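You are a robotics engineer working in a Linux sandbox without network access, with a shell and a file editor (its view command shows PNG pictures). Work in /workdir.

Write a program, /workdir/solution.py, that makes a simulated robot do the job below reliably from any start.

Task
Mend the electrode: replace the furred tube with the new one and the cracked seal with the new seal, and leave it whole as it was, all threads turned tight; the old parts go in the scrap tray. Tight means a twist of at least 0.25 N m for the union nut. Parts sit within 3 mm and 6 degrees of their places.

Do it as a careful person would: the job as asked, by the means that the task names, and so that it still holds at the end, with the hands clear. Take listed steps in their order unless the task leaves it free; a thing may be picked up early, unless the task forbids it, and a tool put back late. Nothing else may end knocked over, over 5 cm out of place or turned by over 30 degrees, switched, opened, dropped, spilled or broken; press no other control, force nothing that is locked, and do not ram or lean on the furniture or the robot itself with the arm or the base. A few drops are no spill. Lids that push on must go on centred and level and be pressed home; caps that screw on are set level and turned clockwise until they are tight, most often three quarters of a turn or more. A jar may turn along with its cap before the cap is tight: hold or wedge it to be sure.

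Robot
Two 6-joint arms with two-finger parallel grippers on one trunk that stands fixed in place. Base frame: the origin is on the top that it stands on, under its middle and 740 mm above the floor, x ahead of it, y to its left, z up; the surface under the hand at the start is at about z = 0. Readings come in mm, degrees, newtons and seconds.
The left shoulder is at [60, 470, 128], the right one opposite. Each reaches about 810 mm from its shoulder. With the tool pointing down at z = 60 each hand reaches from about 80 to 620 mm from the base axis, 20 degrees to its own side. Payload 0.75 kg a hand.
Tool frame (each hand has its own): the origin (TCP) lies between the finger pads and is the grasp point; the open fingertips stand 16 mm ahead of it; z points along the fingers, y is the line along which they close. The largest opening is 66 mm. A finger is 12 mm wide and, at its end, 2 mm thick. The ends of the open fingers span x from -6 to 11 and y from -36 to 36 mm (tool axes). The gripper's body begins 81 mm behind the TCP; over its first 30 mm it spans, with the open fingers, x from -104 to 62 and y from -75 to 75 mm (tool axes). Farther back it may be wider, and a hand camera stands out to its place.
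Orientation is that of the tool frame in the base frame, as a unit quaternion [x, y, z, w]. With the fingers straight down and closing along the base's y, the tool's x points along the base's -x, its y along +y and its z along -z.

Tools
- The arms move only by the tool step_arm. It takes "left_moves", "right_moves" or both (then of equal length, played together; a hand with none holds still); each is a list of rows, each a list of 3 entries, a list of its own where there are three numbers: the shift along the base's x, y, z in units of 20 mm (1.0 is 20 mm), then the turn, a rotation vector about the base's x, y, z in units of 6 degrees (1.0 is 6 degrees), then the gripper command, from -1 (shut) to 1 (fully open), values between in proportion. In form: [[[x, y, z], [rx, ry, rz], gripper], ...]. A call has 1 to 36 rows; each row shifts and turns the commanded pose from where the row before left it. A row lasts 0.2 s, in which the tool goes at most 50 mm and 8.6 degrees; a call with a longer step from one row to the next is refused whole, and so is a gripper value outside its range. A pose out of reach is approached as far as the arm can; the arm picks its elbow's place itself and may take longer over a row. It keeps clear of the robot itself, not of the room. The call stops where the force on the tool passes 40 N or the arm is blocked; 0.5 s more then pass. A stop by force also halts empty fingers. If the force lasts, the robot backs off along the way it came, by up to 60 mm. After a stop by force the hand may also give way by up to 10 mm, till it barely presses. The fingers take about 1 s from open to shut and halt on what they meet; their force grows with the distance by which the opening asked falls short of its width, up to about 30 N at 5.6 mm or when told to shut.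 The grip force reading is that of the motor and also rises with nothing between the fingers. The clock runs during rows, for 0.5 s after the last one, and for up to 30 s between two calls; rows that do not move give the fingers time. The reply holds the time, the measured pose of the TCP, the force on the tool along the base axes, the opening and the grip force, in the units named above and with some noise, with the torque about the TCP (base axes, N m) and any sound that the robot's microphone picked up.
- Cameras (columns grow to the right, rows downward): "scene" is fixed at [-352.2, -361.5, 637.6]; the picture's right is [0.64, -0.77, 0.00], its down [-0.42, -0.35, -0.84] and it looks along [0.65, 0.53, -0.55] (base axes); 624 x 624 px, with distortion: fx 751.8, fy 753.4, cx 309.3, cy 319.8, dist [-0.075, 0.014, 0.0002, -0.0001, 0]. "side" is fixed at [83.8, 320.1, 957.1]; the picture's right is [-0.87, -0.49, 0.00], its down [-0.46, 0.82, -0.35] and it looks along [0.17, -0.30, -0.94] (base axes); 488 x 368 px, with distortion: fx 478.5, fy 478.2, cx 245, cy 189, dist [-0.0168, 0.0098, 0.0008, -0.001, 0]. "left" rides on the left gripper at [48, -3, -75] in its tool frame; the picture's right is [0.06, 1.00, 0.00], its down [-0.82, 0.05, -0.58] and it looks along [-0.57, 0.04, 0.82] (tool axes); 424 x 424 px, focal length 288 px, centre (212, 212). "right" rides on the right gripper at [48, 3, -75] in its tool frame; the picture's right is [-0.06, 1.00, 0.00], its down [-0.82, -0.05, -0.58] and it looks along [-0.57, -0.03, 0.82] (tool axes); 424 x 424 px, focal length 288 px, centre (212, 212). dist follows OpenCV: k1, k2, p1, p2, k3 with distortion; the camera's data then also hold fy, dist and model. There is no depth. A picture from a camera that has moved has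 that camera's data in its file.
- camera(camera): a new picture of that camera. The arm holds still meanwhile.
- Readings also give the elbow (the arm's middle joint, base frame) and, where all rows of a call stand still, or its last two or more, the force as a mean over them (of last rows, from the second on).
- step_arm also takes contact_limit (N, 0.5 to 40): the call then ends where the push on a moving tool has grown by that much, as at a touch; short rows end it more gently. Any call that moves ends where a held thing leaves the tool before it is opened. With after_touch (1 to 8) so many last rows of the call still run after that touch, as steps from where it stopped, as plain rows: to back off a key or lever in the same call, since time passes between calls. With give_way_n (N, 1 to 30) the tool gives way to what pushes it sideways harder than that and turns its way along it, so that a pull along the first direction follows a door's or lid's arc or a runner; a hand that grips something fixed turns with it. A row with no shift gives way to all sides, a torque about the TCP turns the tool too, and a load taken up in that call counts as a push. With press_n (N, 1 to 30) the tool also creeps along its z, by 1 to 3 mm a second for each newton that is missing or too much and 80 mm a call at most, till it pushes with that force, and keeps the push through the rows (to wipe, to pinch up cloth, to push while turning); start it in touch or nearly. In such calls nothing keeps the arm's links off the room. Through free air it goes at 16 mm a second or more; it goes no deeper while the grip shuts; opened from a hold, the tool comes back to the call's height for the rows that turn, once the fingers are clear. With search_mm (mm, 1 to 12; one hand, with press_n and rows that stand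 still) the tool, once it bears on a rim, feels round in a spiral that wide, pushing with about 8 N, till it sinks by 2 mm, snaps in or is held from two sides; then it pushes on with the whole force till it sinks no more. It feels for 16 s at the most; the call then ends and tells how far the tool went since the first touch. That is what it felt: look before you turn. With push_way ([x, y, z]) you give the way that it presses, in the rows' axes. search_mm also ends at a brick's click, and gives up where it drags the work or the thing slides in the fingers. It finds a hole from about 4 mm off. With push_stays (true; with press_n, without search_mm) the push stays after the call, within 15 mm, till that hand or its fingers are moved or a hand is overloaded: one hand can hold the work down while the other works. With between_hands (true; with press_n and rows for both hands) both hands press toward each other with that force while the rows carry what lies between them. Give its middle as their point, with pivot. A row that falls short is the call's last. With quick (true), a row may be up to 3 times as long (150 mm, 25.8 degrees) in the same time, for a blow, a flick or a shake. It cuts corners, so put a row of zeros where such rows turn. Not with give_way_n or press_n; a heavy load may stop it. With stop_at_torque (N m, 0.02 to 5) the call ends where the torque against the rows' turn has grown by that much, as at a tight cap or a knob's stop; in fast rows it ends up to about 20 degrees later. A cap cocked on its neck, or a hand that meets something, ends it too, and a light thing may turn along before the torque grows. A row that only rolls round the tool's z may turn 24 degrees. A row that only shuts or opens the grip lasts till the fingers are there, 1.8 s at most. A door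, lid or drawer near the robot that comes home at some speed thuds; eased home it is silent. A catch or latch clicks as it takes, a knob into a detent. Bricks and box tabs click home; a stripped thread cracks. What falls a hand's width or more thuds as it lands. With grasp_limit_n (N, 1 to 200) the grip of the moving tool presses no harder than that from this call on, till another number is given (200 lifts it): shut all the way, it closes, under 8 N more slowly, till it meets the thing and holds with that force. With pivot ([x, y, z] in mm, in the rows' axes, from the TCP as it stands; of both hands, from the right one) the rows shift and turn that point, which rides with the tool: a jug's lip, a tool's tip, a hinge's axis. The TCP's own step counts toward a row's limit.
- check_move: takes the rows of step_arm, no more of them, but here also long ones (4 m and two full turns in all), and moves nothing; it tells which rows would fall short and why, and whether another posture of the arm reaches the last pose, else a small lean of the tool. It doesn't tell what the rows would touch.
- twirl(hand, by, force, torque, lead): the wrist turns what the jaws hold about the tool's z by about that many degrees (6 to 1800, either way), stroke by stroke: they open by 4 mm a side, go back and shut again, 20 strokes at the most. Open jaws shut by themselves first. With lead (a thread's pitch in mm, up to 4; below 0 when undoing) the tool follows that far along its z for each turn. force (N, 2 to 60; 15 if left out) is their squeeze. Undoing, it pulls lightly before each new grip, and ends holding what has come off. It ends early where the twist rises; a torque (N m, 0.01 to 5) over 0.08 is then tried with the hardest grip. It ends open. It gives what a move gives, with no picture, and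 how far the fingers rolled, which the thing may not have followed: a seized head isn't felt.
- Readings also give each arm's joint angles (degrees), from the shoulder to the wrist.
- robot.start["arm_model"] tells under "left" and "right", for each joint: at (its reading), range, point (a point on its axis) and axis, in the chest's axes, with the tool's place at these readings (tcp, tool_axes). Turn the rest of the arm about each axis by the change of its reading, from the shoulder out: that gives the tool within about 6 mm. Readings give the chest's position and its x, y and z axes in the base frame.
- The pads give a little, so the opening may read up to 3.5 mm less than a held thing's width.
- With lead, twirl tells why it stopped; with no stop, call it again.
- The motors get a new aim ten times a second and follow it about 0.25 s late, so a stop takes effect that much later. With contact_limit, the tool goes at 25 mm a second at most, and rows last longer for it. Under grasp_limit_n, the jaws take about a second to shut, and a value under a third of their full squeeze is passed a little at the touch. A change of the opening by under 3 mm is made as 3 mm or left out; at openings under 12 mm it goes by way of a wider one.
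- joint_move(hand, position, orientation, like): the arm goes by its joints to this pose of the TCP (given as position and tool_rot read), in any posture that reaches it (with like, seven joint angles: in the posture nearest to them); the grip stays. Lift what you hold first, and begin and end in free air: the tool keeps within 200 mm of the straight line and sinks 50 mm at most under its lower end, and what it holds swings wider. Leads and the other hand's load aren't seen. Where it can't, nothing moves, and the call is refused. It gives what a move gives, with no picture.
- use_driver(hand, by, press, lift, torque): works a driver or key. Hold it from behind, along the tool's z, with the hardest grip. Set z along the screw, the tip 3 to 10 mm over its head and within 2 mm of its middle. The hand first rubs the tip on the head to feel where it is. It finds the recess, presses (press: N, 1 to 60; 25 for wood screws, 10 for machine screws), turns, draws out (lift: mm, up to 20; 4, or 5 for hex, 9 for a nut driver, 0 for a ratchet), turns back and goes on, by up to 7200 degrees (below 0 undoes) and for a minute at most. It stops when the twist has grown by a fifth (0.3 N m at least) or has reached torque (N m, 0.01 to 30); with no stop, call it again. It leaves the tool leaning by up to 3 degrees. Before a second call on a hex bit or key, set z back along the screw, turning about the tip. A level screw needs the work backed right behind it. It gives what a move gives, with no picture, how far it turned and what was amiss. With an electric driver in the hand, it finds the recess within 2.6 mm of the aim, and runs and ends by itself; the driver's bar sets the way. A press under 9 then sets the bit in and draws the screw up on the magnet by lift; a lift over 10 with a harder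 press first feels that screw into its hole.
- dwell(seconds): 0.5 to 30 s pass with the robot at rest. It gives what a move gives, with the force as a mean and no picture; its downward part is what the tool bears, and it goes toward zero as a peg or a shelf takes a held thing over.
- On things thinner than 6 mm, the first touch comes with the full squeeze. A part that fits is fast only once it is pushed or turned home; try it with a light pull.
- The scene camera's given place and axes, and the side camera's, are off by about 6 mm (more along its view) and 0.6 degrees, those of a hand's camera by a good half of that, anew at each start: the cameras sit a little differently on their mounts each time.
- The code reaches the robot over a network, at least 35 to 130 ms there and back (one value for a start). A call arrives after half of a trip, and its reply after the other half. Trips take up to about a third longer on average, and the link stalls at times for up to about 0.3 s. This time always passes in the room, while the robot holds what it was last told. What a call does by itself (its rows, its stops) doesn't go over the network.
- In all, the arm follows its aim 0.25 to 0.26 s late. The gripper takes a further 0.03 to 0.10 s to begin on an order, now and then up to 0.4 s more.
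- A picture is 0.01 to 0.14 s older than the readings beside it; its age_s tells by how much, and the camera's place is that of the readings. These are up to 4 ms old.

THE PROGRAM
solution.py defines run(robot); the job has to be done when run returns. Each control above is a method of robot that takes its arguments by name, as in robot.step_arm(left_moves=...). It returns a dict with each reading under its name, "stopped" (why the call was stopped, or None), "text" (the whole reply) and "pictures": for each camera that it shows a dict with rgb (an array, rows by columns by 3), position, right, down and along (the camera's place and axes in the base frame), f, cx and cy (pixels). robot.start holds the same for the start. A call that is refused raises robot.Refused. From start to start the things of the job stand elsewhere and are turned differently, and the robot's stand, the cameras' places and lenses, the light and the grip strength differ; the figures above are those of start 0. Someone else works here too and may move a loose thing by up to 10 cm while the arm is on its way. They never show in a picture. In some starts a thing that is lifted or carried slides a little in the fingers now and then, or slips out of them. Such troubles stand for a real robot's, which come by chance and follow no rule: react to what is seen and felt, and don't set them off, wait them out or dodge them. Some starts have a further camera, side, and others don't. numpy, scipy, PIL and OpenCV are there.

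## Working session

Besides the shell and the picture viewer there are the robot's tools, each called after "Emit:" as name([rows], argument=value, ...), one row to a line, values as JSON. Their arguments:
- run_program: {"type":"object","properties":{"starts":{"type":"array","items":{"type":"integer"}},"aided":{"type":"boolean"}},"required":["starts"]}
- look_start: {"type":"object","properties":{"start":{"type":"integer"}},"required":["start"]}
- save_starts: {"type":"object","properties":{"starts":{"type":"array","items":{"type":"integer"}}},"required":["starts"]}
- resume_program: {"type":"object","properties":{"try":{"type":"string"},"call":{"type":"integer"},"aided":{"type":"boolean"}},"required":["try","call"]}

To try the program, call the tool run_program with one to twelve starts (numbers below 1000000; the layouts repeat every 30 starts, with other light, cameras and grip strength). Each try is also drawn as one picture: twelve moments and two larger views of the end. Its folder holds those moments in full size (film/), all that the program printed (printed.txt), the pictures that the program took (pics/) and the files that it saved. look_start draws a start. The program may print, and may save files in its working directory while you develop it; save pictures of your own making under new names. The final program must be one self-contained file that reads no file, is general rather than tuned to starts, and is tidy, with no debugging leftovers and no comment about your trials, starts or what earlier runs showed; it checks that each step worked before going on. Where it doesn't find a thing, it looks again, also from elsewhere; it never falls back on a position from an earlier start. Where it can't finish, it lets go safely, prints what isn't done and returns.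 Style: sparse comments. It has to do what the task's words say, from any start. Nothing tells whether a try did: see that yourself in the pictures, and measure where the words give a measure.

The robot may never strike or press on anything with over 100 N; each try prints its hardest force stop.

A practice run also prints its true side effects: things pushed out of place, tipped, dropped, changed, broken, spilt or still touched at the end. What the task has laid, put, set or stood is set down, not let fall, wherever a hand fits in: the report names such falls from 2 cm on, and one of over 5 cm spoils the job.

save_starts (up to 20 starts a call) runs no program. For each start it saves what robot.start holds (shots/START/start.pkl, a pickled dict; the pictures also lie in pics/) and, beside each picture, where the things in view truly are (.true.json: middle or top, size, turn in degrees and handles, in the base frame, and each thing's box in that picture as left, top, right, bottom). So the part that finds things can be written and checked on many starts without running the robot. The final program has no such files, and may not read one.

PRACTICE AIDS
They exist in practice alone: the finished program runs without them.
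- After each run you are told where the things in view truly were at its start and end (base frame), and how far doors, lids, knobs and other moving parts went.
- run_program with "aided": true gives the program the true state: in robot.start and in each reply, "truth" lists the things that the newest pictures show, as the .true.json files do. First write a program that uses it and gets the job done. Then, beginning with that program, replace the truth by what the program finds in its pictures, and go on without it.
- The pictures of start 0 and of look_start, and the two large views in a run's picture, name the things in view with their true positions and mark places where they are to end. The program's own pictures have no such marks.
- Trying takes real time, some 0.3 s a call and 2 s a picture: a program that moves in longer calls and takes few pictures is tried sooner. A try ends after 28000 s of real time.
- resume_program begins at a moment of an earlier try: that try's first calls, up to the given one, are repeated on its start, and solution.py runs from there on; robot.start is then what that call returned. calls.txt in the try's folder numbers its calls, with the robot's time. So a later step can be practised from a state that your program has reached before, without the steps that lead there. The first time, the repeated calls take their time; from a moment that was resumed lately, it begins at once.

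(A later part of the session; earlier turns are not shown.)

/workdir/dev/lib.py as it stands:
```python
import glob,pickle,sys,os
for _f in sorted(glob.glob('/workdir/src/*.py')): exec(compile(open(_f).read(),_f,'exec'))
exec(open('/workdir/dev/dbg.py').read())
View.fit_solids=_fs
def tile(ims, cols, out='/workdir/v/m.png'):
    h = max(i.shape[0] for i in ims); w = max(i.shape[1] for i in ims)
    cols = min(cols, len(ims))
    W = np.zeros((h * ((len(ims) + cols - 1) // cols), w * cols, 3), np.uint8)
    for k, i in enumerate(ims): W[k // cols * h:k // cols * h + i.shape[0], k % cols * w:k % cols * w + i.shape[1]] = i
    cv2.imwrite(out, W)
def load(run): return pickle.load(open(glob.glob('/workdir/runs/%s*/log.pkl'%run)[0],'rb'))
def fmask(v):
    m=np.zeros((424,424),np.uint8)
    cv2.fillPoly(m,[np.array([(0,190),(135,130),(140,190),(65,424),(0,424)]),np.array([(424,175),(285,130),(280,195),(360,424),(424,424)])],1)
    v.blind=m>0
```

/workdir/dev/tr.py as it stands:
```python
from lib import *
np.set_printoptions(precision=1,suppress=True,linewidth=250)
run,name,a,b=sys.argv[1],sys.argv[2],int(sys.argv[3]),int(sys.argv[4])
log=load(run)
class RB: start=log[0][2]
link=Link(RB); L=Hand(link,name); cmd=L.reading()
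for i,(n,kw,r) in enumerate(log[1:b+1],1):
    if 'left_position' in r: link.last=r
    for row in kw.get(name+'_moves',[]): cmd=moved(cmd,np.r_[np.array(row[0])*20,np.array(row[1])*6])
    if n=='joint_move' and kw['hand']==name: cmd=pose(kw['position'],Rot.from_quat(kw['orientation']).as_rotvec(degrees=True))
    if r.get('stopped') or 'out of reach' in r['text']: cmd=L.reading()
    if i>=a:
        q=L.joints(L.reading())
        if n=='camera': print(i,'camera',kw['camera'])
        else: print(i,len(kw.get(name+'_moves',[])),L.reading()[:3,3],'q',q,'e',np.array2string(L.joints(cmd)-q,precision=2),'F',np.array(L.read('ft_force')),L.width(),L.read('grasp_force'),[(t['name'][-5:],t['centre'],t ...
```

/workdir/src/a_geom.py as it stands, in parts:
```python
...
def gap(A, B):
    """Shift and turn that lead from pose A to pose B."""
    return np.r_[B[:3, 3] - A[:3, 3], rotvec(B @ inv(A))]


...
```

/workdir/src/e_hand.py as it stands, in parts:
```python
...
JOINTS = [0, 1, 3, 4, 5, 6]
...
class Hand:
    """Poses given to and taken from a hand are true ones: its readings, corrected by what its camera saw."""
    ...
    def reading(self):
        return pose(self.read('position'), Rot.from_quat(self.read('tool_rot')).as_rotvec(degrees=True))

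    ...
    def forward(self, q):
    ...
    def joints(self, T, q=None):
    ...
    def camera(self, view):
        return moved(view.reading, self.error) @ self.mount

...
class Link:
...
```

```bash
cd /workdir/dev; python tr.py 015 left 150 176 shank tip nut | cut -c1-420; python tr.py 015 left 28 40 shank tip nut | cut -c1-420
```

```text
150 1 [219.5  91.4 139.4] q [67.1  6.6 99.3  0.  65.9 -0.1] e [ 0.05 -0.64 -0.09  0.29 -0.08 -0.21] F [ 2.4 -1.5 -1.3] 0.0 14.3 [('shank', [300.0, 332.0, 53.0], 0), ('n nut', [299.0, 332.0, 31.0], 0), ('e tip', [300.0, 332.0, 102.0], 0)]  
151 3 [220.   91.3 139.6] q [67.1  6.6 99.3 -0.1 65.9 -0. ] e [ 0.08 -0.62 -0.08  0.36 -0.01 -0.3 ] F [ 1.8 -1.8 -1.2] 65.9 0.0 [('shank', [300.0, 332.0, 53.0], 0), ('n nut', [299.0, 332.0, 31.0], 0), ('e tip', [300.0, 332.0, 102.0], 0)]  
152 camera left
153 4 [220.2  88.6 221.1] q [67.2  4.5 86.3 -0.  80.4  0.1] e [-0.04 -1.75 -0.19  0.17  0.67 -0.27] F [ 2.1 -1.7 -6.4] 65.9 0.0 [('shank', [300.0, 332.0, 53.0], 0), ('n nut', [299.0, 332.0, 31.0], 0), ('e tip', [300.0, 332.0, 102.0], 0)]  
154 camera left
155 12 [305.1 332.1 191.6] q [ 30.4 -13.6 111.6  -1.5  82.9   1.3] e [-0.85 -0.73  0.73  0.03  0.03 -0.7 ] F [ 9.4 -7.1  0.5] 65.9 0.0 [('shank', [300.0, 332.0, 53.0], 0), ('n nut', [299.0, 332.0, 31.0], 0), ('e tip', [300.0, 332.0, 102.0], 0)]  
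156 3 [301.5 331.9 148.2] q [ 30.2 -12.4 118.9  -0.7  74.4   1.2] e [-0.64  1.21  0.49  0.41 -0.44 -0.58] F [-0.4 -1.3  5.1] 65.9 0.0 [('shank', [300.0, 332.0, 53.0], 0), ('n nut', [299.0, 332.0, 31.0], 0), ('e tip', [300.0, 332.0, 102.0], 0)]  
157 camera left
158 6 [304.2 331.8 108.5] q [ 29.9  -8.8 123.5  -0.6  66.7   1. ] e [-0.41  0.99  0.53  0.38 -0.38 -0.46] F [-1.  -1.4  5.5] 65.9 0.1 [('shank', [300.0, 332.0, 53.0], 0), ('n nut', [299.0, 332.0, 31.0], 0), ('e tip', [300.0, 332.0, 102.0], 0)]  
159 camera left
160 1 [303.3 332.7 105.1] q [ 30.   -8.9 124.2  -0.9  65.9   1.4] e [-0.06 -0.57  0.32  0.22  0.01 -0.53] F [ 8.9 -3.8  0.3] 65.9 0.1 [('shank', [300.0, 332.0, 53.0], 0), ('n nut', [299.0, 332.0, 31.0], 0), ('e tip', [300.0, 332.0, 102.0], 0)]  
161 1 [300.7 332.5 105.2] q [ 30.2  -8.9 124.2  -0.7  66.5   1.4] e [-0.09 -0.63 -0.09  0.21  0.32 -0.12] F [ 2.  -0.5 -6. ] 65.9 0.1 [('shank', [300.0, 332.0, 53.0], 0), ('n nut', [299.0, 332.0, 31.0], 0), ('e tip', [300.0, 332.0, 102.0], 0)]  
162 1 [301.3 332.7 105.8] q [ 30.2  -8.9 124.1  -0.9  66.6   1.7] e [-0.5  -0.58 -0.02  0.34 -0.36 -0.43] F [-0.5 -0.6 -3.9] 65.9 0.1 [('shank', [300.0, 332.0, 53.0], 0), ('n nut', [299.0, 332.0, 31.0], 0), ('e tip', [300.0, 332.0, 102.0], 0)]  
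163 1 [302.7 333.4 105.1] q [ 29.9  -8.9 124.3  -0.8  66.1   1.2] e [-0.54 -0.56  0.37  0.55 -0.18 -0.61] F [ 9.1 -6.   1.8] 65.9 0.0 [('shank', [300.0, 332.0, 53.0], 0), ('n nut', [299.0, 332.0, 31.0], 0), ('e tip', [300.0, 332.0, 102.0], 0)]  
164 1 [300.3 333.9 105. ] q [ 30.   -9.  124.4  -0.7  66.6   1.4] e [-0.31 -0.56 -0.14  0.42  0.14 -0.5 ] F [ 3.8 -0.6 -6.2] 65.9 0.0 [('shank', [300.0, 332.0, 53.0], 0), ('n nut', [299.0, 332.0, 31.0], 0), ('e tip', [300.0, 332.0, 102.0], 0)]  
165 1 [301.  333.1 105.8] q [ 30.   -9.1 124.3  -0.7  66.4   1.4] e [-0.24 -0.48 -0.01  0.08 -0.45 -0.34] F [ 5.4 -3.2 -3.2] 65.9 0.1 [('shank', [300.0, 332.0, 53.0], 0), ('n nut', [299.0, 332.0, 31.0], 0), ('e tip', [300.0, 332.0, 102.0], 0)]  
166 1 [301.3 333.2 105.2] q [ 30.   -9.2 124.6  -0.8  66.    1.5] e [-0.2  -0.48  0.36  0.06 -0.37 -0.38] F [10.9 -5.2  0.4] 65.9 0.0 [('shank', [300.0, 332.0, 53.0], 0), ('n nut', [299.0, 332.0, 31.0], 0), ('e tip', [300.0, 332.0, 102.0], 0)]  
167 1 [300.9 333.6 106.6] q [ 30.2  -9.6 124.7  -1.   65.9   1.7] e [-0.3  -0.18 -0.17  0.21  0.36 -0.49] F [ 7.7 -2.6 -3.6] 65.9 0.1 [('shank', [300.0, 332.0, 53.0], 0), ('n nut', [299.0, 332.0, 31.0], 0), ('e tip', [300.0, 332.0, 102.0], 0)]  
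168 1 [302.5 333.3 107.1] q [ 29.8  -9.  123.9  -0.7  66.7   1.1] e [-0.62  1.18 -0.52  0.58  0.31 -0.65] F [-8.6  3.5 -3. ] 65.9 0.1 [('shank', [300.0, 332.0, 53.0], 0), ('n nut', [299.0, 332.0, 31.0], 0), ('e tip', [300.0, 332.0, 102.0], 0)]  
169 1 [301.9 333.5 105.1] q [ 29.8  -8.9 124.2  -0.5  66.4   1. ] e [-0.2  -0.41  0.59  0.18 -0.65 -0.24] F [ 7.4 -4.4  1.1] 65.9 0.1 [('shank', [300.0, 332.0, 53.0], 0), ('n nut', [299.0, 332.0, 31.0], 0), ('e tip', [300.0, 332.0, 102.0], 0)]  
170 1 [301.8 333.5 105. ] q [ 29.8  -8.9 124.3  -0.5  66.3   1. ] e [-0.29 -0.29 -0.02  0.33 -0.09 -0.39] F [ 2.  -0.3 -4.3] 65.9 0.0 [('shank', [300.0, 332.0, 53.0], 0), ('n nut', [299.0, 332.0, 31.0], 0), ('e tip', [300.0, 332.0, 102.0], 0)]  
171 3 [302.1 333.5 105.5] q [ 29.7  -9.  124.2  -0.5  66.3   0.9] e [-0.2  -0.21  0.    0.25 -0.05 -0.27] F [ 1.7 -1.1  0.1] 18.7 30.3 [('shank', [300.0, 331.0, 53.0], 0), ('n nut', [299.0, 332.0, 31.0], 0), ('e tip', [300.0, 331.0, 102.0], 0)]  ['heard: pop']
172 6 [302.1 333.1 143.8] q [ 29.8 -12.1 119.6  -0.5  73.5   1. ] e [-0.38 -0.76 -0.18  0.38  0.   -0.63] F [ 2.2 -0.8 -8.5] 18.7 29.9 [('shank', [300.0, 332.0, 53.0], 0), ('n nut', [299.0, 332.0, 31.0], 0), ('e tip', [300.0, 331.0, 140.0], 1)]  
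173 camera left
174 5 [302.4 332.2 247.3] q [ 29.9 -14.9 102.2  -0.4  93.1   0.4] e [-0.43 -0.84  0.21  0.33  0.3  -0.29] F [-0.4 -1.5 -6.4] 18.7 30.0 [('shank', [300.0, 332.0, 53.0], 0), ('n nut', [299.0, 332.0, 31.0], 0), ('e tip', [300.0, 330.0, 244.0], 1)]  
175 12 [215.4 101.8 235.5] q [67.   9.2 76.9  0.2 95.8 -0.2] e [ 0.08  0.54 -0.56  0.29  0.61 -0.37] F [-3.7 11.9 -6.8] 18.7 30.2 [('shank', [300.0, 332.0, 53.0], 0), ('n nut', [299.0, 332.0, 31.0], 0), ('e tip', [211.0, 98.0, 233.0], 0)]  
176 camera left
28 15 [214.4 104.2 109.9] q [ 67.4  11.8  97.6  -0.6  72.2 159.3] e [-0.2  -0.58 -0.31  0.22  0.05  0.35] F [ 2.3 -5.8  6.3] 46.8 29.6 [('shank', [210.0, 100.0, 113.0], 0), ('n nut', [210.0, 100.0, 98.0], 1), ('e tip', [210.0, 100.0, 162.0], 0)]  
29 3 [214.2 104.  109.9] q [ 67.4  11.8  97.5  -0.6  72.2 159.5] e [-0.23 -0.6  -0.29  0.21  0.04  0.15] F [-0.4  0.6 -0.1] 65.9 0.0 [('shank', [210.0, 100.0, 113.0], 0), ('n nut', [210.0, 100.0, 98.0], 0), ('e tip', [210.0, 100.0, 162.0], 0)]  
30 8 [214.3 104.2 109.8] q [67.3 11.8 97.6 -0.4 72.3  1. ] e [-0.13 -0.61 -0.29  0.05  0.01 -0.83] F [-1.7  3.  -0.1] 65.9 0.0 [('shank', [210.0, 100.0, 113.0], 0), ('n nut', [210.0, 100.0, 98.0], 0), ('e tip', [210.0, 100.0, 162.0], 0)]  
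31 7 [215.8 103.5 162. ] q [67.1  9.9 90.  -0.3 82.3 -0.1] e [ 0.02 -1.87 -1.01 -0.    0.43  0.04] F [-0.9 -1.  -7.3] 65.9 0.1 [('shank', [210.0, 100.0, 113.0], 0), ('n nut', [210.0, 100.0, 98.0], 0), ('e tip', [210.0, 100.0, 162.0], 0)]  
32 camera left
33 1 [215.4 103.6 164.3] q [67.1  9.8 89.6 -0.3 82.8 -0. ] e [-0.06 -0.78 -0.08  0.38 -0.31 -0.06] F [-0.8 -1.8  0.3] 65.9 0.1 [('shank', [210.0, 100.0, 113.0], 0), ('n nut', [210.0, 100.0, 98.0], 0), ('e tip', [210.0, 100.0, 162.0], 0)]  
34 1 [216.1 102.5 164.2] q [67.1  9.9 89.6 -0.2 82.5 -0.1] e [ 0.06 -0.84  0.43  0.33 -0.81  0.07] F [ 0.3 -3.7  5. ] 65.9 0.1 [('shank', [210.0, 100.0, 113.0], 0), ('n nut', [210.0, 100.0, 98.0], 0), ('e tip', [210.0, 100.0, 162.0], 0)]  
35 1 [215.  103.6 162.2] q [67.1  9.8 90.1 -0.1 82.3 -0.1] e [-0.02 -0.72 -0.01  0.31 -0.17 -0.  ] F [ 1.7 -5.5  4.7] 65.9 0.0 [('shank', [210.0, 100.0, 113.0], 0), ('n nut', [210.0, 100.0, 98.0], 0), ('e tip', [210.0, 100.0, 162.0], 0)]  
36 1 [215.  103.5 162.2] q [67.1  9.8 90.  -0.1 82.3 -0.1] e [-0.01 -0.82 -0.45  0.13 -0.41 -0.01] F [-3.8  8.1 -2.6] 65.9 0.0 [('shank', [210.0, 100.0, 113.0], 0), ('n nut', [210.0, 100.0, 98.0], 0), ('e tip', [210.0, 100.0, 162.0], 0)]  
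37 3 [215.3 102.7 162.8] q [67.1  9.9 89.9 -0.1 82.3 -0.1] e [ 0.01 -0.85 -0.28  0.1  -0.38  0.01] F [-3.1  8.  -0.1] 19.4 29.9 [('shank', [211.0, 99.0, 113.0], 0), ('n nut', [210.0, 100.0, 98.0], 0), ('e tip', [210.0, 99.0, 162.0], 0)]  
38 5 [215.9 101.  184. ] q [67.1  9.8 85.8 -0.  86.6 -0.1] e [-0.   -2.29 -0.8   0.1   0.   -0.  ] F [ -0.3   3.7 -11.6] 19.4 29.7 [('shank', [211.0, 98.0, 134.0], 1), ('n nut', [210.0, 100.0, 112.0], 1), ('e tip', [211.0, 97.0, 183.0], 1)]  
39 6 [215.8  99.7 237.9] q [67.2  9.8 75.5 -0.  96.8 -0. ] e [-0.07 -0.61 -0.96  0.04  0.35 -0.08] F [ -6.2  11.4 -12.8] 19.4 30.2 [('shank', [211.0, 98.0, 188.0], 1), ('n nut', [211.0, 99.0, 166.0], 1), ('e tip', [211.0, 97.0, 237.0], 1)]  
40 12 [309.4 335.5 239.5] q [ 29.3 -13.5 102.4  -1.4  92.5   0. ] e [ 0.2  -2.33  0.16 -0.26 -0.25  0.35] F [10.5 -8.   0.3] 19.4 29.8 [('shank', [307.0, 336.0, 189.0], 2), ('n nut', [306.0, 337.0, 166.0], 2), ('e tip', [307.0, 334.0, 237.0], 2)]  
```

```bash
cd /workdir; sed -n 166,174p runs/015*/calls.txt | cut -c1-300; python - <<'E'
import pickle,glob
log=pickle.load(open(glob.glob('/workdir/runs/015*/log.pkl')[0],'rb'))
print(log[171][1]); print(log[171][2]['text']); print(log[170][2]['truth'])
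E
```

```text
166 224.5 s step_arm
167 225.2 s step_arm
168 226.0 s step_arm
169 226.8 s step_arm
170 227.5 s step_arm
171 229.3 s step_arm
172 231.0 s step_arm
173 231.1 s camera
174 232.7 s step_arm
{'left_moves': [[[0, 0, 0], [0, 0, 0], -1.0], [[0, 0, 0], [0, 0, 0], -1.0], [[0, 0, 0], [0, 0, 0], -1.0]], 'grasp_limit_n': 200}
clock: 229.3
left_position: [302.1, 333.5, 105.5]
left_tool_rot: [0.25, 0.968, 0.007, -0.012]
left_ft_force: [1.7, -1.1, 0.1]
left_mean force: [2.4, -1.13, -1.75]
left_torque: [-0.14, -0.12, 0.03]
left_grip_width: 18.7
left_grasp_force: 30.3
left_joint angles: [29.8, -9.0, 0.0, 124.3, -0.5, 66.2, 1.1]
left_elbow: [70.1, 464.0, 433.9]
right_position: [259.6, -330.1, 282.8]
right_tool_rot: [-0.301, 0.954, 0.004, 0.007]
right_ft_force: [0.3, -0.2, 1.0]
right_mean force: [-0.19, -0.19, -0.09]
right_torque: [0.02, 0.01, 0.02]
right_grip_width: 65.9
right_grasp_force: 0.2
right_joint angles: [34.8, -21.4, 0.0, 101.2, 0.2, 99.4, -0.1]
right_elbow: [15.0, -500.9, 428.9]
left joints allow a turn about the tool's z of: [170.0, -170.0]
chest position: [-0.1, 0.0, 127.8]
chest axes: [[1.0, 0.0, 0.0], [0.0, 1.0, 0.0], [0.0, 0.0, 1.0]]
heard: pop
stops so far: 3, the hardest at 43 N
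[{'name': 'new tube', 'centre': [210.0, 100.0, 83.0], 'size': [9.0, 9.0, 85.0], 'yaw': -83.0, 'tilt': 0, 'foot_top_z': [40.0, 125.0]}, {'name': 'new seal', 'centre': [190.0, -112.0, 17.0], 'size': [35.0, 35.0, 6.0], 'yaw': -90.0, 'tilt': 0, 'foot_top_z': [14.0, 20.0]}, {'name': 'electrode shank', 'centre': [300.0, 332.0, 53.0], 'size': [34.0, 34.0, 94.0], 'yaw': -51.0, 'tilt': 0, 'foot_top_z': [6.0, 100.0]}, {'name': 'spatter guard', 'centre': [300.0, 332.0, 62.0], 'size': [44.0, 44.0, 28.0], 'yaw': 100.0, 'tilt': 0, 'foot_top_z': [48.0, 76.0]}, {'name': 'union nut', 'centre': [299.0, 332.0, 31.0], 'size': [48.0, 48.0, 34.0], 'yaw': 101.0, 'tilt': 0, 'foot_top_z': [14.0, 48.0]}, {'name': 'electrode tip', 'centre': [300.0, 332.0, 102.0], 'size': [20.0, 20.0, 23.0], 'yaw': -51.0, 'tilt': 0, 'foot_top_z': [90.0, 113.0]}, {'name': 'scrap tray', 'top': [325.0, -105.0, 4.0], 'size': [138.0, 98.0], 'yaw': -90.0}, {'name': 'electrode holder', 'centre': [210.0, 100.0, 43.0], 'size': [82.0, 40.0, 85.0], 'yaw': -90.0, 'tilt': 0, 'foot_top_z': [0.0, 85.0]}, {'name': 'leaflet', 'centre': [540.0, 79.0, 133.0], 'size': [420.0, 193.0, 265.0], 'yaw': -103.0, 'tilt': 0, 'foot_top_z': [0.0, 265.0]}, {'name': 'scrap tray', 'centre': [325.0, -105.0, 13.0], 'size': [150.0, 110.0, 25.0], 'yaw': -90.0, 'tilt': 0, 'foot_top_z': [0.0, 25.0]}]
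```

```bash
cd /workdir; cat > solution.py <<'E'
import numpy as np
def run(robot):
    def tr(r): return [(t['name'][-5:],t['centre'],t['foot_top_z'],t['tilt']) for t in r['truth'] if 'centre' in t and ('tip' in t['name'] or 'shank' in t['name'])]
    def go(rows,tag,**k):
        r=robot.step_arm(left_moves=rows,**k)
        print(tag,r['left_position'],r['left_grip_width'],r['left_grasp_force'],[l for l in r['text'].split('\n') if 'heard' in l],tr(r)); return r
    Z=[0,0,0]
    for f in (8,12,16,20,24,28,200):
        r=go([[Z,Z,-1]]*3,'shut %d'%f,grasp_limit_n=f)
        if 'pop' in r['text']: break
        go([[Z,Z,0.2]]*2,'open')
    for k in range(3):
        go([[Z,Z,1]]*2,'open wide')
        r=go([[Z,Z,-1]]*3,'shut wide',grasp_limit_n=200)
        if 'pop' in r['text']: break
    go([[[0,0,0.25],Z,-1]]*4,'lift')
    robot.camera(camera='left')
E
```

```text
(no output)
```

Emit:
resume_program(try="015_start0", call=170, aided=true)

```text
start 0: the program ran to its end; ended at 264 s after 22 calls; force stops 3, the hardest at 43 N; side effects: el tip is still touched; picture: runs/016_start0/film.png
truly, at the start (base frame, mm): new tube middle [190.0, -62.0, 49.0], turned -90.0 degrees; new seal middle [190.0, -112.0, 17.0], turned -90.0 degrees; electrode shank middle [210.0, 100.0, 113.0], turned -90.0 degrees; spatter guard middle [210.0, 100.0, 122.0], turned -90.0 degrees; union nut middle [210.0, 100.0, 91.0], turned -90.0 degrees; electrode tip middle [210.0, 100.0, 162.0], turned -90.0 degrees; scrap tray top [320.0, -100.0, 4.0], turned -90.0 degrees; electrode holder middle [210.0, 100.0, 43.0], turned -90.0 degrees; scrap tray middle [320.0, -100.0, 13.0], turned -90.0 degrees; leaflet middle [540.0, 79.0, 133.0], turned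 -103.0 degrees
truly, at the end (base frame, mm): new tube middle [210.0, 100.0, 83.0], turned -83.0 degrees; new seal middle [190.0, -112.0, 17.0], turned -90.0 degrees; electrode shank middle [299.0, 332.0, 65.0], turned -51.0 degrees; spatter guard middle [298.0, 332.0, 74.0], turned 100.0 degrees; union nut middle [298.0, 332.0, 43.0], turned 101.0 degrees; electrode tip middle [298.0, 332.0, 114.0], turned -51.0 degrees; furred tube middle [304.0, -103.0, 9.0], turned 25.0 degrees; cracked seal middle [348.0, -90.0, 7.0], turned -86.0 degrees; scrap tray top [325.0, -105.0, 4.0], turned -90.0 degrees; electrode holder middle [210.0, 100.0, 43.0], turned -90.0 degrees; leaflet middle [540.0, 79.0, 133.0], turned -103.0 degrees; scrap tray middle [325.0, -105.0, 13.0], turned -90.0 degrees
, 102.0], [90.0, 113.0], 0)]
shut 16 [302.2, 333.7, 106.0] 19.1 13.9 [] [('shank', [300.0, 331.0, 53.0], [6.0, 100.0], 0), ('e tip', [300.0, 331.0, 102.0], [90.0, 113.0], 0)]
open [302.2, 333.6, 106.1] 39.2 0.2 [] [('shank', [300.0, 332.0, 53.0], [6.0, 100.0], 0), ('e tip', [300.0, 332.0, 102.0], [90.0, 113.0], 0)]
shut 20 [302.3, 333.6, 106.2] 19.1 17.7 [] [('shank', [300.0, 332.0, 53.0], [6.0, 100.0], 0), ('e tip', [300.0, 331.0, 102.0], [90.0, 113.0], 0)]
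open [302.3, 333.6, 106.3] 40.0 0.2 [] [('shank', [300.0, 332.0, 53.0], [6.0, 100.0], 0), ('e tip', [300.0, 332.0, 102.0], [90.0, 113.0], 0)]
shut 24 [302.2, 333.8, 106.4] 19.1 21.8 [] [('shank', [300.0, 332.0, 53.0], [6.0, 100.0], 0), ('e tip', [300.0, 331.0, 102.0], [90.0, 113.0], 0)]
open [302.2, 333.8, 106.4] 40.0 0.1 [] [('shank', [300.0, 332.0, 53.0], [6.0, 100.0], 0), ('e tip', [300.0, 332.0, 102.0], [90.0, 113.0], 0)]
shut 28 [302.2, 333.9, 106.3] 18.7 29.6 [] [('shank', [300.0, 332.0, 53.0], [6.0, 100.0], 0), ('e tip', [300.0, 331.0, 102.0], [90.0, 113.0], 0)]
open [302.4, 334.2, 106.5] 40.0 0.0 [] [('shank', [300.0, 332.0, 53.0], [6.0, 100.0], 0), ('e tip', [300.0, 332.0, 102.0], [90.0, 113.0], 0)]
shut 200 [302.2, 333.7, 106.5] 18.7 30.3 [] [('shank', [300.0, 332.0, 53.0], [6.0, 100.0], 0), ('e tip', [300.0, 331.0, 102.0], [90.0, 113.0], 0)]
open [302.5, 334.2, 106.6] 40.0 0.1 [] [('shank', [300.0, 332.0, 53.0], [6.0, 100.0], 0), ('e tip', [300.0, 332.0, 102.0], [90.0, 113.0], 0)]
open wide [302.0, 333.5, 106.5] 65.9 0.1 [] [('shank', [300.0, 332.0, 53.0], [6.0, 100.0], 0), ('e tip', [300.0, 332.0, 102.0], [90.0, 113.0], 0)]
shut wide [302.2, 333.9, 106.5] 18.7 30.1 [] [('shank', [300.0, 332.0, 53.0], [6.0, 100.0], 0), ('e tip', [300.0, 332.0, 102.0], [90.0, 113.0], 0)]
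open wide [302.3, 333.9, 106.6] 65.9 0.0 [] [('shank', [300.0, 332.0, 53.0], [6.0, 100.0], 0), ('e tip', [300.0, 332.0, 102.0], [90.0, 113.0], 0)]
shut wide [302.3, 333.9, 106.6] 18.7 30.1 [] [('shank', [300.0, 332.0, 53.0], [6.0, 100.0], 0), ('e tip', [300.0, 332.0, 102.0], [90.0, 113.0], 0)]
open wide [302.2, 334.0, 106.5] 65.9 0.1 [] [('shank', [300.0, 332.0, 53.0], [6.0, 100.0], 0), ('e tip', [300.0, 332.0, 102.0], [90.0, 113.0], 0)]
shut wide [302.3, 334.1, 106.5] 18.7 29.7 [] [('shank', [300.0, 332.0, 53.0], [6.0, 100.0], 0), ('e tip', [300.0, 332.0, 102.0], [90.0, 113.0], 0)]
lift [300.6, 334.2, 118.6] 18.7 30.7 [] [('shank', [299.0, 332.0, 65.0], [18.0, 112.0], 0), ('e tip', [298.0, 332.0, 114.0], [102.0, 125.0], 0)]
```

```bash
cd /workdir; cat > solution.py <<'E'
import numpy as np
def run(robot):
    def tr(r): return [(t['name'][-5:],t['centre'],t['tilt']) for t in r['truth'] if 'centre' in t and ('tip' in t['name'] or 'shank' in t['name'])]
    def go(rows,tag,**k):
        r=robot.step_arm(left_moves=rows,**k)
        print(tag,r['left_position'],r['left_ft_force'],r['left_grip_width'],r['stopped'],[l for l in r['text'].split('\n') if not l.startswith(('left','right','chest','clock','stops'))],tr(r)); return r
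    Z=[0,0,0]
    go([[[0,0,0.25],Z,-1]]*2,'lift')
    go([[[0,0,-0.25],Z,-1]]*2,'down')
    for f in (8,16,24):
        r=go([[Z,Z,-1]]*6,'press %d'%f,press_n=f)
        if 'heard' in r['text']: break
    go([[[0,0,0.25],Z,-1]]*10,'lift')
E
```

```text
(no output)
```

Emit:
resume_program(try="015_start0", call=171, aided=true)

```text
start 0: the program ran to its end; ended at 236 s after 4 calls; force stops 0; side effects: el shank is still touched; el tip is still touched; picture: runs/017_start0/film.png
truly, at the start (base frame, mm): new tube middle [190.0, -62.0, 49.0], turned -90.0 degrees; new seal middle [190.0, -112.0, 17.0], turned -90.0 degrees; electrode shank middle [210.0, 100.0, 113.0], turned -90.0 degrees; spatter guard middle [210.0, 100.0, 122.0], turned -90.0 degrees; union nut middle [210.0, 100.0, 91.0], turned -90.0 degrees; electrode tip middle [210.0, 100.0, 162.0], turned -90.0 degrees; scrap tray top [320.0, -100.0, 4.0], turned -90.0 degrees; electrode holder middle [210.0, 100.0, 43.0], turned -90.0 degrees; scrap tray middle [320.0, -100.0, 13.0], turned -90.0 degrees; leaflet middle [540.0, 79.0, 133.0], turned -103.0 degrees
truly, at the end (base frame, mm): new tube middle [210.0, 100.0, 83.0], turned -83.0 degrees; new seal middle [190.0, -112.0, 17.0], turned -90.0 degrees; electrode shank middle [299.0, 331.0, 86.0], turned -51.0 degrees; spatter guard middle [299.0, 331.0, 95.0], turned 101.0 degrees; union nut middle [298.0, 332.0, 64.0], turned 101.0 degrees; electrode tip middle [299.0, 331.0, 135.0], turned -51.0 degrees; furred tube middle [304.0, -103.0, 9.0], turned 25.0 degrees; cracked seal middle [348.0, -90.0, 7.0], turned -86.0 degrees; scrap tray top [325.0, -105.0, 4.0], turned -90.0 degrees; electrode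 holder middle [210.0, 100.0, 43.0], turned -90.0 degrees; leaflet middle [540.0, 79.0, 133.0], turned -103.0 degrees; scrap tray middle [325.0, -105.0, 13.0], turned -90.0 degrees
lift [300.8, 334.2, 111.4] [2.0, -0.5, -8.6] 18.7 None [] [('shank', [300.0, 332.0, 53.0], 1), ('e tip', [299.0, 332.0, 108.0], 1)]
down [303.7, 332.4, 110.1] [4.5, -2.8, 2.9] 18.7 None [] [('shank', [301.0, 331.0, 53.0], 1), ('e tip', [302.0, 330.0, 107.0], 1)]
press 8 [305.5, 331.5, 105.7] [0.9, 0.6, 11.0] 19.1 None ['heard: snap'] [('shank', [302.0, 330.0, 53.0], 3), ('e tip', [304.0, 329.0, 102.0], 3)]
lift [301.0, 332.8, 139.0] [2.8, -0.8, -14.1] 18.7 None [] [('shank', [299.0, 331.0, 86.0], 1), ('e tip', [299.0, 331.0, 135.0], 1)]
```

```bash
cd /workdir/dev; python tr.py 015 left 117 136 | cut -c1-220; python tr.py 015 left 40 54 | cut -c1-220; python tr.py 015 left 86 113 | cut -c1-220
```

```text
117 3 [217.4  99.3 166.1] q [66.9 11.1 87.6  0.1 84.2 -0.4] e [ 0.06 -1.93 -1.09  0.11  0.26 -0.15] F [ 1.3 -2.2 -6.3] 65.9 0.0 []  
118 11 [176.6 -45.9  75.1] q [ 77.1  57.   28.    0.5 110.7   0.7] e [ 0.05  0.57 -1.89 -0.03  1.18 -0.15] F [-1.1 11.6  0.2] 65.9 0.0 []  
119 3 [ 194.4 -109.    78.8] q [77.1 61.3 17.4 -0.6 98.9  0.5] e [-0.08 -2.37  2.77 -0.12 -2.32 -0.39] F [ 1.5 -2.4  2.9] 65.9 0.0 []  
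120 camera left
121 5 [ 193.4 -105.    21.4] q [77.1 58.1 34.7 -0.6 86.   0.5] e [-0.16 -3.04 -0.3   0.1  -0.33 -0.41] F [  6.3 -30.2  -1.8] 65.9 0.1 []  
122 camera left
123 2 [ 194.3 -105.7   16.1] q [76.9 57.9 36.  -0.2 84.3  0.3] e [-0.19 -2.87 -0.14  0.13 -0.33 -0.37] F [  6.1 -28.1  -1. ] 65.9 0.1 []  
124 1 [ 196.1 -106.9   26.5] q [76.9 58.  34.  -0.6 86.   0.3] e [ 0.09 -0.92 -1.07 -0.04  0.08 -0.15] F [-3.8 17.7 -3.3] 65.9 0.0 []  
125 1 [ 196.4 -109.9   31.2] q [76.9 58.  33.1 -0.5 86.1  0.3] e [ 0.07 -0.93  0.48  0.3  -0.84 -0.15] F [-5.9 25.  -1.7] 65.9 0.1 []  
126 1 [ 195.9 -107.7   22.5] q [76.9 58.1 34.5 -0.6 85.3  0.3] e [ 0.05 -1.03 -0.48  0.17  0.08 -0.19] F [-1.1  5.   0.3] 65.9 0.0 []  
127 1 [ 196.  -107.9   28.3] q [76.9 58.1 33.4 -0.6 86.4  0.3] e [ 0.08 -0.91 -0.87  0.32  0.21 -0.13] F [-4.  19.7 -2.9] 65.9 0.1 []  
128 1 [ 195.1 -107.2   23.6] q [76.9 58.1 34.3 -0.3 85.7  0.3] e [ 0.11 -0.88 -0.79  0.05  0.14 -0.11] F [-2.5 10.6 -1.1] 65.9 0.1 []  
129 1 [ 194.9 -106.9   26.1] q [76.9 58.2 33.7 -0.3 86.4  0.3] e [ 0.06 -0.97 -1.14 -0.32  0.21 -0.17] F [-4.1 18.4 -2.5] 65.9 0.1 []  
130 1 [ 196.7 -108.4   27.4] q [76.9 58.  33.7 -0.6 85.8  0.3] e [ 0.1  -0.76 -1.37 -0.09  0.57 -0.15] F [  4.  -13.1   3.1] 65.9 0.1 []  
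131 1 [ 195.2 -107.9   26.1] q [76.9 58.2 33.5 -0.3 86.2  0.3] e [ 0.04 -1.13 -0.67  0.16  0.27 -0.17] F [  2.7 -12.8   3. ] 65.9 0.0 []  
132 1 [ 196.1 -106.6   24.5] q [76.9 58.1 34.1 -0.6 86.   0.3] e [ 0.1  -0.78 -1.96 -0.07  0.71 -0.14] F [-0.2  3.1 -1.4] 65.9 0.0 []  
133 1 [ 196.3 -108.5   30.6] q [76.9 58.3 32.6 -0.5 86.9  0.3] e [ 0.09 -1.08 -0.51  0.25 -0.19 -0.11] F [-3.7 14.6 -0.7] 65.9 0.0 []  
134 1 [ 196.1 -108.8   30.9] q [76.9 58.1 32.8 -0.5 86.6  0.4] e [ 0.05 -0.74 -1.14  0.04  0.22 -0.26] F [-5.5 20.8 -2.1] 65.9 0.0 []  
135 3 [ 196.5 -110.5   34.1] q [77.  58.4 31.7 -0.6 87.2  0.4] e [ 0.01 -1.01 -0.    0.16 -0.31 -0.3 ] F [1.  0.2 3.2] 0.0 14.9 []  
136 5 [ 196.1 -110.3   74.7] q [77.  61.3 18.3 -0.7 97.8  0.3] e [ 0.01  1.25 -4.47  0.11  2.23 -0.36] F [-3.3 15.8 -2.5] 0.0 14.5 []  
40 12 [309.4 335.5 239.5] q [ 29.3 -13.5 102.4  -1.4  92.5   0. ] e [ 0.2  -2.33  0.16 -0.26 -0.25  0.35] F [10.5 -8.   0.3] 19.4 29.8 []  
41 4 [306.7 335.3 153.8] q [ 29.7 -11.7 117.2  -1.5  76.1   0.9] e [ 0.34 -0.23 -0.08 -0.18 -0.4   0.23] F [0.7 1.6 1. ] 19.4 29.9 []  
42 camera left
43 3 [301.9 334.1 131.1] q [ 29.3 -12.  122.1  -0.   70.    0.5] e [ 0.04 -2.3   0.08  0.06 -0.47 -0.18] F [12.  -7.6 -4.2] 19.4 30.1 []  
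44 camera left
45 1 [300.9 334.8 127.2] q [ 29.3 -12.1 122.9  -0.   69.1   0.6] e [ 0.   -0.77 -0.16 -0.06 -0.54 -0.01] F [ 3.4 -2.9 -0.8] 19.4 29.5 []  
46 1 [301.7 334.6 127.3] q [ 29.2 -12.  122.8   0.1  69.    0.3] e [ 0.1  -0.85 -0.53  0.04 -0.66  0.25] F [-4.6  1.3 -6.7] 19.4 30.0 []  
47 camera left
48 4 [302.6 334.  111. ] q [ 29.2 -10.2 124.4   0.1  66.1   0.2] e [ 0.54 -0.02 -0.1  -0.35 -0.31  0.37] F [0.3 0.6 1.5] 19.4 29.4 []  
49 camera left
50 3 [305.4 332.3 104.1] q [ 29.3  -9.6 125.2  -0.   63.9   0.4] e [ 0.21  0.29  0.66 -0.09 -0.79 -0.21] F [ 0.3  1.1 19.1] 19.4 29.9 []  
51 camera left
52 1 [306.  331.7 104. ] q [ 29.3  -9.6 125.2   0.   63.6   0.3] e [-0.01 -0.8  -0.63  0.07 -0.05  0.13] F [-5.1  1.  -3.8] 19.4 29.4 []  
53 3 [306.1 331.9 103.9] q [ 29.3  -9.6 125.2   0.   63.6   0.3] e [ 0.04 -0.81 -0.64  0.07 -0.03  0.17] F [ 2.6 -0.8  2.8] 45.4 0.1 []  
54 6 [308.  331.  215.2] q [ 29.2 -15.2 108.7   0.1  84.8   0.1] e [ 0.1  -1.54 -1.17  0.03  0.72  0.11] F [ 1.8 -1.9 -6.4] 45.4 0.0 []  
86 3 [351.2 -82.  187.3] q [62.  50.8 19.2  0.4 88.9  0.1] e [ 0.09 -3.54  2.62 -0.3  -2.09 -0.14] F [-1.9  2.2  1.2] 65.9 0.0 []  
87 8 [195.6 -58.  128.3] q [ 75.3  46.4  36.7   0.8 100.1  -0. ] e [ 0.35 -0.2  -0.58  0.05  0.43  0.14] F [-0.4  2.   1.4] 65.9 0.1 []  
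88 camera left
89 6 [195.2 -56.2  61.5] q [75.8 46.  50.3 -0.5 87.3  0.4] e [ 0.25 -0.76 -0.66 -0.14  0.1   0.05] F [ 3.3 -9.8  3.7] 65.9 0.1 []  
90 camera left
91 1 [196.1 -58.4  73. ] q [75.7 46.  47.9 -0.5 89.2  0.3] e [ 0.05 -0.86 -0.74  0.01 -0.05  0.07] F [-4.4 17.5 -3.5] 65.9 0.1 []  
92 1 [196.3 -58.6  71.5] q [75.7 46.  48.2 -0.5 88.8  0.3] e [-0.01 -0.81 -0.53  0.11  0.04 -0.02] F [0.1 3.  0.1] 65.9 0.1 []  
93 3 [196.3 -58.5  71.6] q [75.8 46.1 48.1 -0.6 89.   0.4] e [-0.04 -0.86 -0.43  0.2  -0.08 -0.05] F [-3.1 11.9 -0.9] 7.6 29.8 []  
94 6 [196.2 -59.6 101.6] q [75.7 46.5 41.7 -0.5 95.2  0.3] e [ 0.01 -0.54 -0.55 -0.1   0.15 -0.04] F [-5.4 23.8 -3.7] 7.6 30.2 []  
95 camera left
96 4 [196.1 -58.5 162. ] q [ 75.8  53.2  17.   -0.9 113.4   0.3] e [ 0.17 -1.02  0.41 -0.15 -0.17 -0.22] F [-3.8 12.7 -2.2] 7.6 30.4 []  
97 8 [217.4  99.2 163.8] q [67.  12.1 86.6 -0.1 85.6 -0.1] e [-0.33 -2.7   0.79  0.33 -0.89 -0.29] F [  5.1 -14.4   1.7] 7.6 30.2 []  
98 camera left
99 1 [218.2  99.6 157.3] q [66.6 12.1 87.9  0.5 84.  -0. ] e [-0.25 -0.74  0.36  0.15 -0.44 -0.09] F [ 0.7 -3.2  4.8] 7.6 29.5 []  
100 1 [218.7 101.5 156.8] q [66.6 12.1 88.   0.2 84.4 -0.1] e [-0.01 -0.86  0.47  0.05 -0.22 -0.56] F [-0.1 -0.1 -0.2] 7.6 30.0 []  
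101 camera left
102 5 [217.1 102.3 131.2] q [66.7 13.  91.7  0.2 79.8 -0.4] e [ 0.18  0.    0.04  0.09 -0.49 -0.42] F [ 1.4 -1.3  5.1] 7.6 30.3 []  
103 camera left
104 1 [215.5 103.4 130.2] q [66.7 12.  93.3  0.5 78.1 -0.8] e [ 0.01 -2.14  0.    0.01 -0.7   0.14] F [  4.4 -13.9   2.2] 7.6 30.4 []  
105 1 [217.9 101.8 132.8] q [66.8 11.9 92.9 -0.2 77.9 -0.3] e [ 0.4  -0.8  -1.24 -0.12  0.38  0.13] F [-0.7  5.5 -5. ] 7.6 30.1 []  
106 1 [216.7 100.9 133.2] q [67.  11.9 92.8 -0.1 77.9 -0.4] e [-0.08 -0.91 -0.35  0.34 -0.25 -0.13] F [ 2.5 -8.9  4.4] 7.6 29.8 []  
107 camera left
108 2 [216.6 100.7 125. ] q [67.  13.  92.9 -0.  77.8 -0.3] e [ 0.01  0.04 -0.51  0.08  0.02  0.18] F [-3.6  6.5  0.1] 7.6 29.8 []  
109 2 [216.8 100.8 120.3] q [67.  13.3 93.5 -0.  77.  -0.4] e [ 0.03 -0.13  0.35  0.07 -0.81  0.21] F [ 0.9 -1.2  5.3] 7.6 30.1 []  
110 3 [216.9 100.9 110.5] q [66.9 13.9 94.6  0.  75.4 -0.3] e [ 0.1  -0.16  0.1   0.01 -0.44  0.19] F [ 1.  -1.9  6. ] 7.6 30.2 []  
111 2 [216.9 101.2 106.7] q [66.9 14.  95.1 -0.  74.6 -0.3] e [ 0.13 -0.1   0.3   0.03 -0.85  0.15] F [-0.1 -3.4 11.9] 7.6 30.1 []  
112 2 [217.5  99.8 106.2] q [66.9 13.8 95.5 -0.  73.6 -0.3] e [ 0.12  0.69  0.45  0.06 -0.72  0.08] F [ 1.4 -4.3 19.7] 7.6 29.8 []  
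113 camera left
```

```bash
cd /workdir/dev; python - <<'E'
from lib import *
log=load('015')
import pprint
pprint.pprint(log[0][2]['arm_model']['left'],width=200,compact=True)
print(log[0][2].keys())
print(log[2][2]['text'])
E
```

```text
{'at': [50.17, 9.84, 0.0, 63.53, -0.02, 107.17, 50.05],
 'axis': [[0.0, 0.0, -1.0], [0.7679, 0.6405, 0.0], [0.0, 0.0, 0.0], [0.7679, 0.6405, 0.0], [-0.6138, 0.7359, -0.286], [0.7679, 0.6406, 0.0003], [0.0059, -0.0075, 1.0]],
 'point': [[60.0, 470.0, -48.0], [60.0, 470.0, 0.0], [60.0, 470.0, 0.0], [130.4, 385.6, 285.4], [253.2, 238.4, 342.6], [314.6, 164.8, 371.3], [313.9, 165.6, 266.5]],
 'range': [[-175.0, 175.0], [-104.0, 70.0], [0.0, 0.0], [2.0, 178.0], [-175.0, 175.0], [-105.0, 126.0], [-175.0, 175.0]],
 'slides': [False, False, False, False, False, False, False],
 'tcp': [313.5, 166.3, 171.5],
 'tool_axes': [[-1.0, 0.0011, 0.0051], [0.0012, 1.0, 0.0075], [-0.0051, 0.0075, -1.0]]}
dict_keys(['stopped', 'text', 'clock', 'left_position', 'left_tool_rot', 'left_ft_force', 'left_torque', 'left_grip_width', 'left_grasp_force', 'left_joint angles', 'left_elbow', 'right_position', 'right_tool_rot', 'right_ft_force', 'right_torque', 'right_grip_width', 'right_grasp_force', 'right_joint angles', 'right_elbow', 'chest position', 'chest axes', 'truth', 'pictures', 'arm_model'])
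clock: 3.6
left_position: [212.5, 97.3, 208.7]
left_tool_rot: [0.555, 0.832, 0.006, -0.007]
left_ft_force: [6.6, -15.7, 4.3]
left_torque: [0.32, 0.23, 0.01]
left_grip_width: 65.9
left_grasp_force: 0.1
left_joint angles: [67.8, 9.1, 0.0, 82.1, -0.1, 89.8, 0.4]
left_elbow: [100.1, 370.9, 414.9]
right_position: [261.9, -328.3, 281.1]
right_tool_rot: [-0.301, 0.954, 0.002, 0.002]
right_ft_force: [6.9, 5.6, 5.8]
right_torque: [-0.16, 0.06, -0.05]
right_grip_width: 65.9
right_grasp_force: 0.0
right_joint angles: [35.0, -20.6, 0.0, 100.9, 0.1, 99.5, 0.0]
right_elbow: [19.0, -498.9, 430.0]
chest position: [-0.1, 0.0, 127.8]
chest axes: [[1.0, 0.0, 0.0], [0.0, 1.0, 0.0], [0.0, 0.0, 1.0]]
```

```bash
cd /workdir/dev; python - <<'E'
from lib import *
np.set_printoptions(precision=2,suppress=True,linewidth=250)
log=load('015')
class RB: start=log[0][2]
link=Link(RB); L=Hand(link,'left')
for i in list(range(118,137))+[40,50,86,96]:
    r=log[i][2]
    if 'left_position' not in r or log[i][0]=='camera': continue
    link.last=r
    q=np.array(r['left_joint angles'])[JOINTS]
    print(i,q,L.joints(L.reading())-q,gap(L.forward(q)[0],L.reading()))
print(L.span,L.wrist)
E
```

```text
118 [ 77.1  57.   28.    0.5 110.7   0.7] [-0.04  0.01 -0.02  0.04  0.02 -0.04] [ 0.23  0.09  0.03  0.    0.05 -0.  ]
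119 [77.1 60.9 18.3 -0.6 98.3  0.5] [ 0.03  0.39 -0.87 -0.05  0.59 -0.04] [-0.23  0.17  0.47  0.11 -0.02 -0.06]
121 [77.1 58.1 34.7 -0.6 85.9  0.5] [ 0.03 -0.    0.    0.    0.05  0.01] [-0.32  0.12 -0.01  0.05  0.01 -0.02]
123 [77.  58.  36.  -0.2 84.4  0.4] [-0.07 -0.07  0.05 -0.02 -0.08 -0.11] [ 0.82 -0.03  0.45 -0.09 -0.04 -0.04]
124 [76.9 58.  34.  -0.6 86.   0.3] [ 0.01 -0.05  0.03  0.01  0.04 -0.01] [-0.18  0.11  0.34  0.02  0.01 -0.02]
125 [76.9 58.1 33.  -0.5 86.2  0.3] [ 0.02 -0.12  0.09 -0.   -0.06 -0.01] [-0.16 -0.12  0.73 -0.08 -0.02 -0.03]
126 [76.9 58.1 34.5 -0.5 85.2  0.4] [ 0.04  0.01 -0.01 -0.08  0.06 -0.07] [-0.21  0.13 -0.05  0.07 -0.06 -0.12]
127 [76.9 58.2 33.3 -0.5 86.4  0.3] [ 0.04 -0.08  0.07 -0.08 -0.03  0.01] [-0.12 -0.02  0.51 -0.02 -0.08 -0.03]
128 [76.9 58.2 34.2 -0.4 85.7  0.4] [ 0.   -0.1   0.1   0.13 -0.04 -0.13] [-0.49 -0.08  0.55 -0.07  0.11 -0.13]
129 [76.9 58.2 33.7 -0.3 86.4  0.3] [ 0.02 -0.04 -0.    0.01 -0.04 -0.02] [-0.21 -0.28  0.46 -0.09 -0.01 -0.04]
130 [76.9 58.2 33.5 -0.6 86.   0.3] [ 0.   -0.18  0.24 -0.03 -0.15 -0.02] [ 0.09  0.05  0.63 -0.08 -0.05 -0.02]
131 [76.9 58.2 33.7 -0.3 86.   0.4] [ 0.03  0.04 -0.16 -0.04  0.18 -0.1 ] [-0.23  0.07  0.41  0.07 -0.03 -0.14]
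132 [76.9 58.2 34.1 -0.7 85.9  0.3] [ 0.01 -0.08 -0.01  0.09  0.08 -0.01] [-0.43 -0.03  0.93 -0.04  0.08 -0.02]
133 [76.9 58.2 32.8 -0.5 86.7  0.3] [-0.01  0.1  -0.22  0.02  0.21 -0.04] [ 0.01  0.11  0.16  0.08  0.03 -0.03]
134 [76.9 58.2 32.7 -0.5 86.7  0.3] [ 0.01 -0.07  0.15  0.03 -0.06  0.07] [-0.27  0.16 -0.07  0.01  0.04  0.05]
135 [77.  58.3 32.  -0.6 87.   0.3] [-0.05  0.11 -0.29  0.    0.17  0.11] [ 0.51 -0.15  0.43 -0.02  0.    0.15]
136 [77.  61.  18.9 -0.6 97.4  0.3] [ 0.02  0.26 -0.6  -0.09  0.4   0.05] [ 0.11  0.12  0.45  0.07 -0.07  0.05]
40 [ 29.4 -13.5 102.4  -1.5  92.4   0. ] [-0.07  0.04 -0.04  0.07  0.07  0.02] [ 0.03  0.13  0.03 -0.03  0.09  0.09]
50 [ 29.3  -9.5 125.2   0.   63.8   0.4] [ 0.01 -0.07 -0.05 -0.04  0.07  0.02] [ 0.1   0.07  0.54  0.01 -0.06 -0.  ]
86 [62.  50.9 19.   0.4 89.   0.2] [ 0.03 -0.07  0.2   0.05 -0.11 -0.09] [-0.46 -0.23 -0.27  0.01  0.02 -0.13]
96 [ 75.9  53.5  16.4  -0.9 113.7   0.2] [-0.05 -0.26  0.55 -0.01 -0.28  0.06] [ 0.46  0.25 -0.14  0.01 -0.01  0.11]
605.9329292687931 [  -0.08   -0.   -199.81]
```

```bash
cd /workdir; cat > solution.py <<'E'
import numpy as np
def run(robot):
    def show(tag,r): 
        print(tag,r['clock'],r['left_position'],r['left_joint angles'],r['left_ft_force']); return r
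    Z=[0,0,0]
    for k in range(6): show('dw',robot.dwell(seconds=0.5))
    for k in range(3): show('still',robot.step_arm(left_moves=[[Z,Z,1]]))
    for k in range(6): show('up1',robot.step_arm(left_moves=[[[0,0,0.1],Z,1]]))
    for k in range(3): show('dw',robot.dwell(seconds=0.5))
    for k in range(9): show('dn1',robot.step_arm(left_moves=[[[0,0,-0.1],Z,1]]))
    for k in range(2): show('dw',robot.dwell(seconds=0.5))
E
```

```text
(no output)
```

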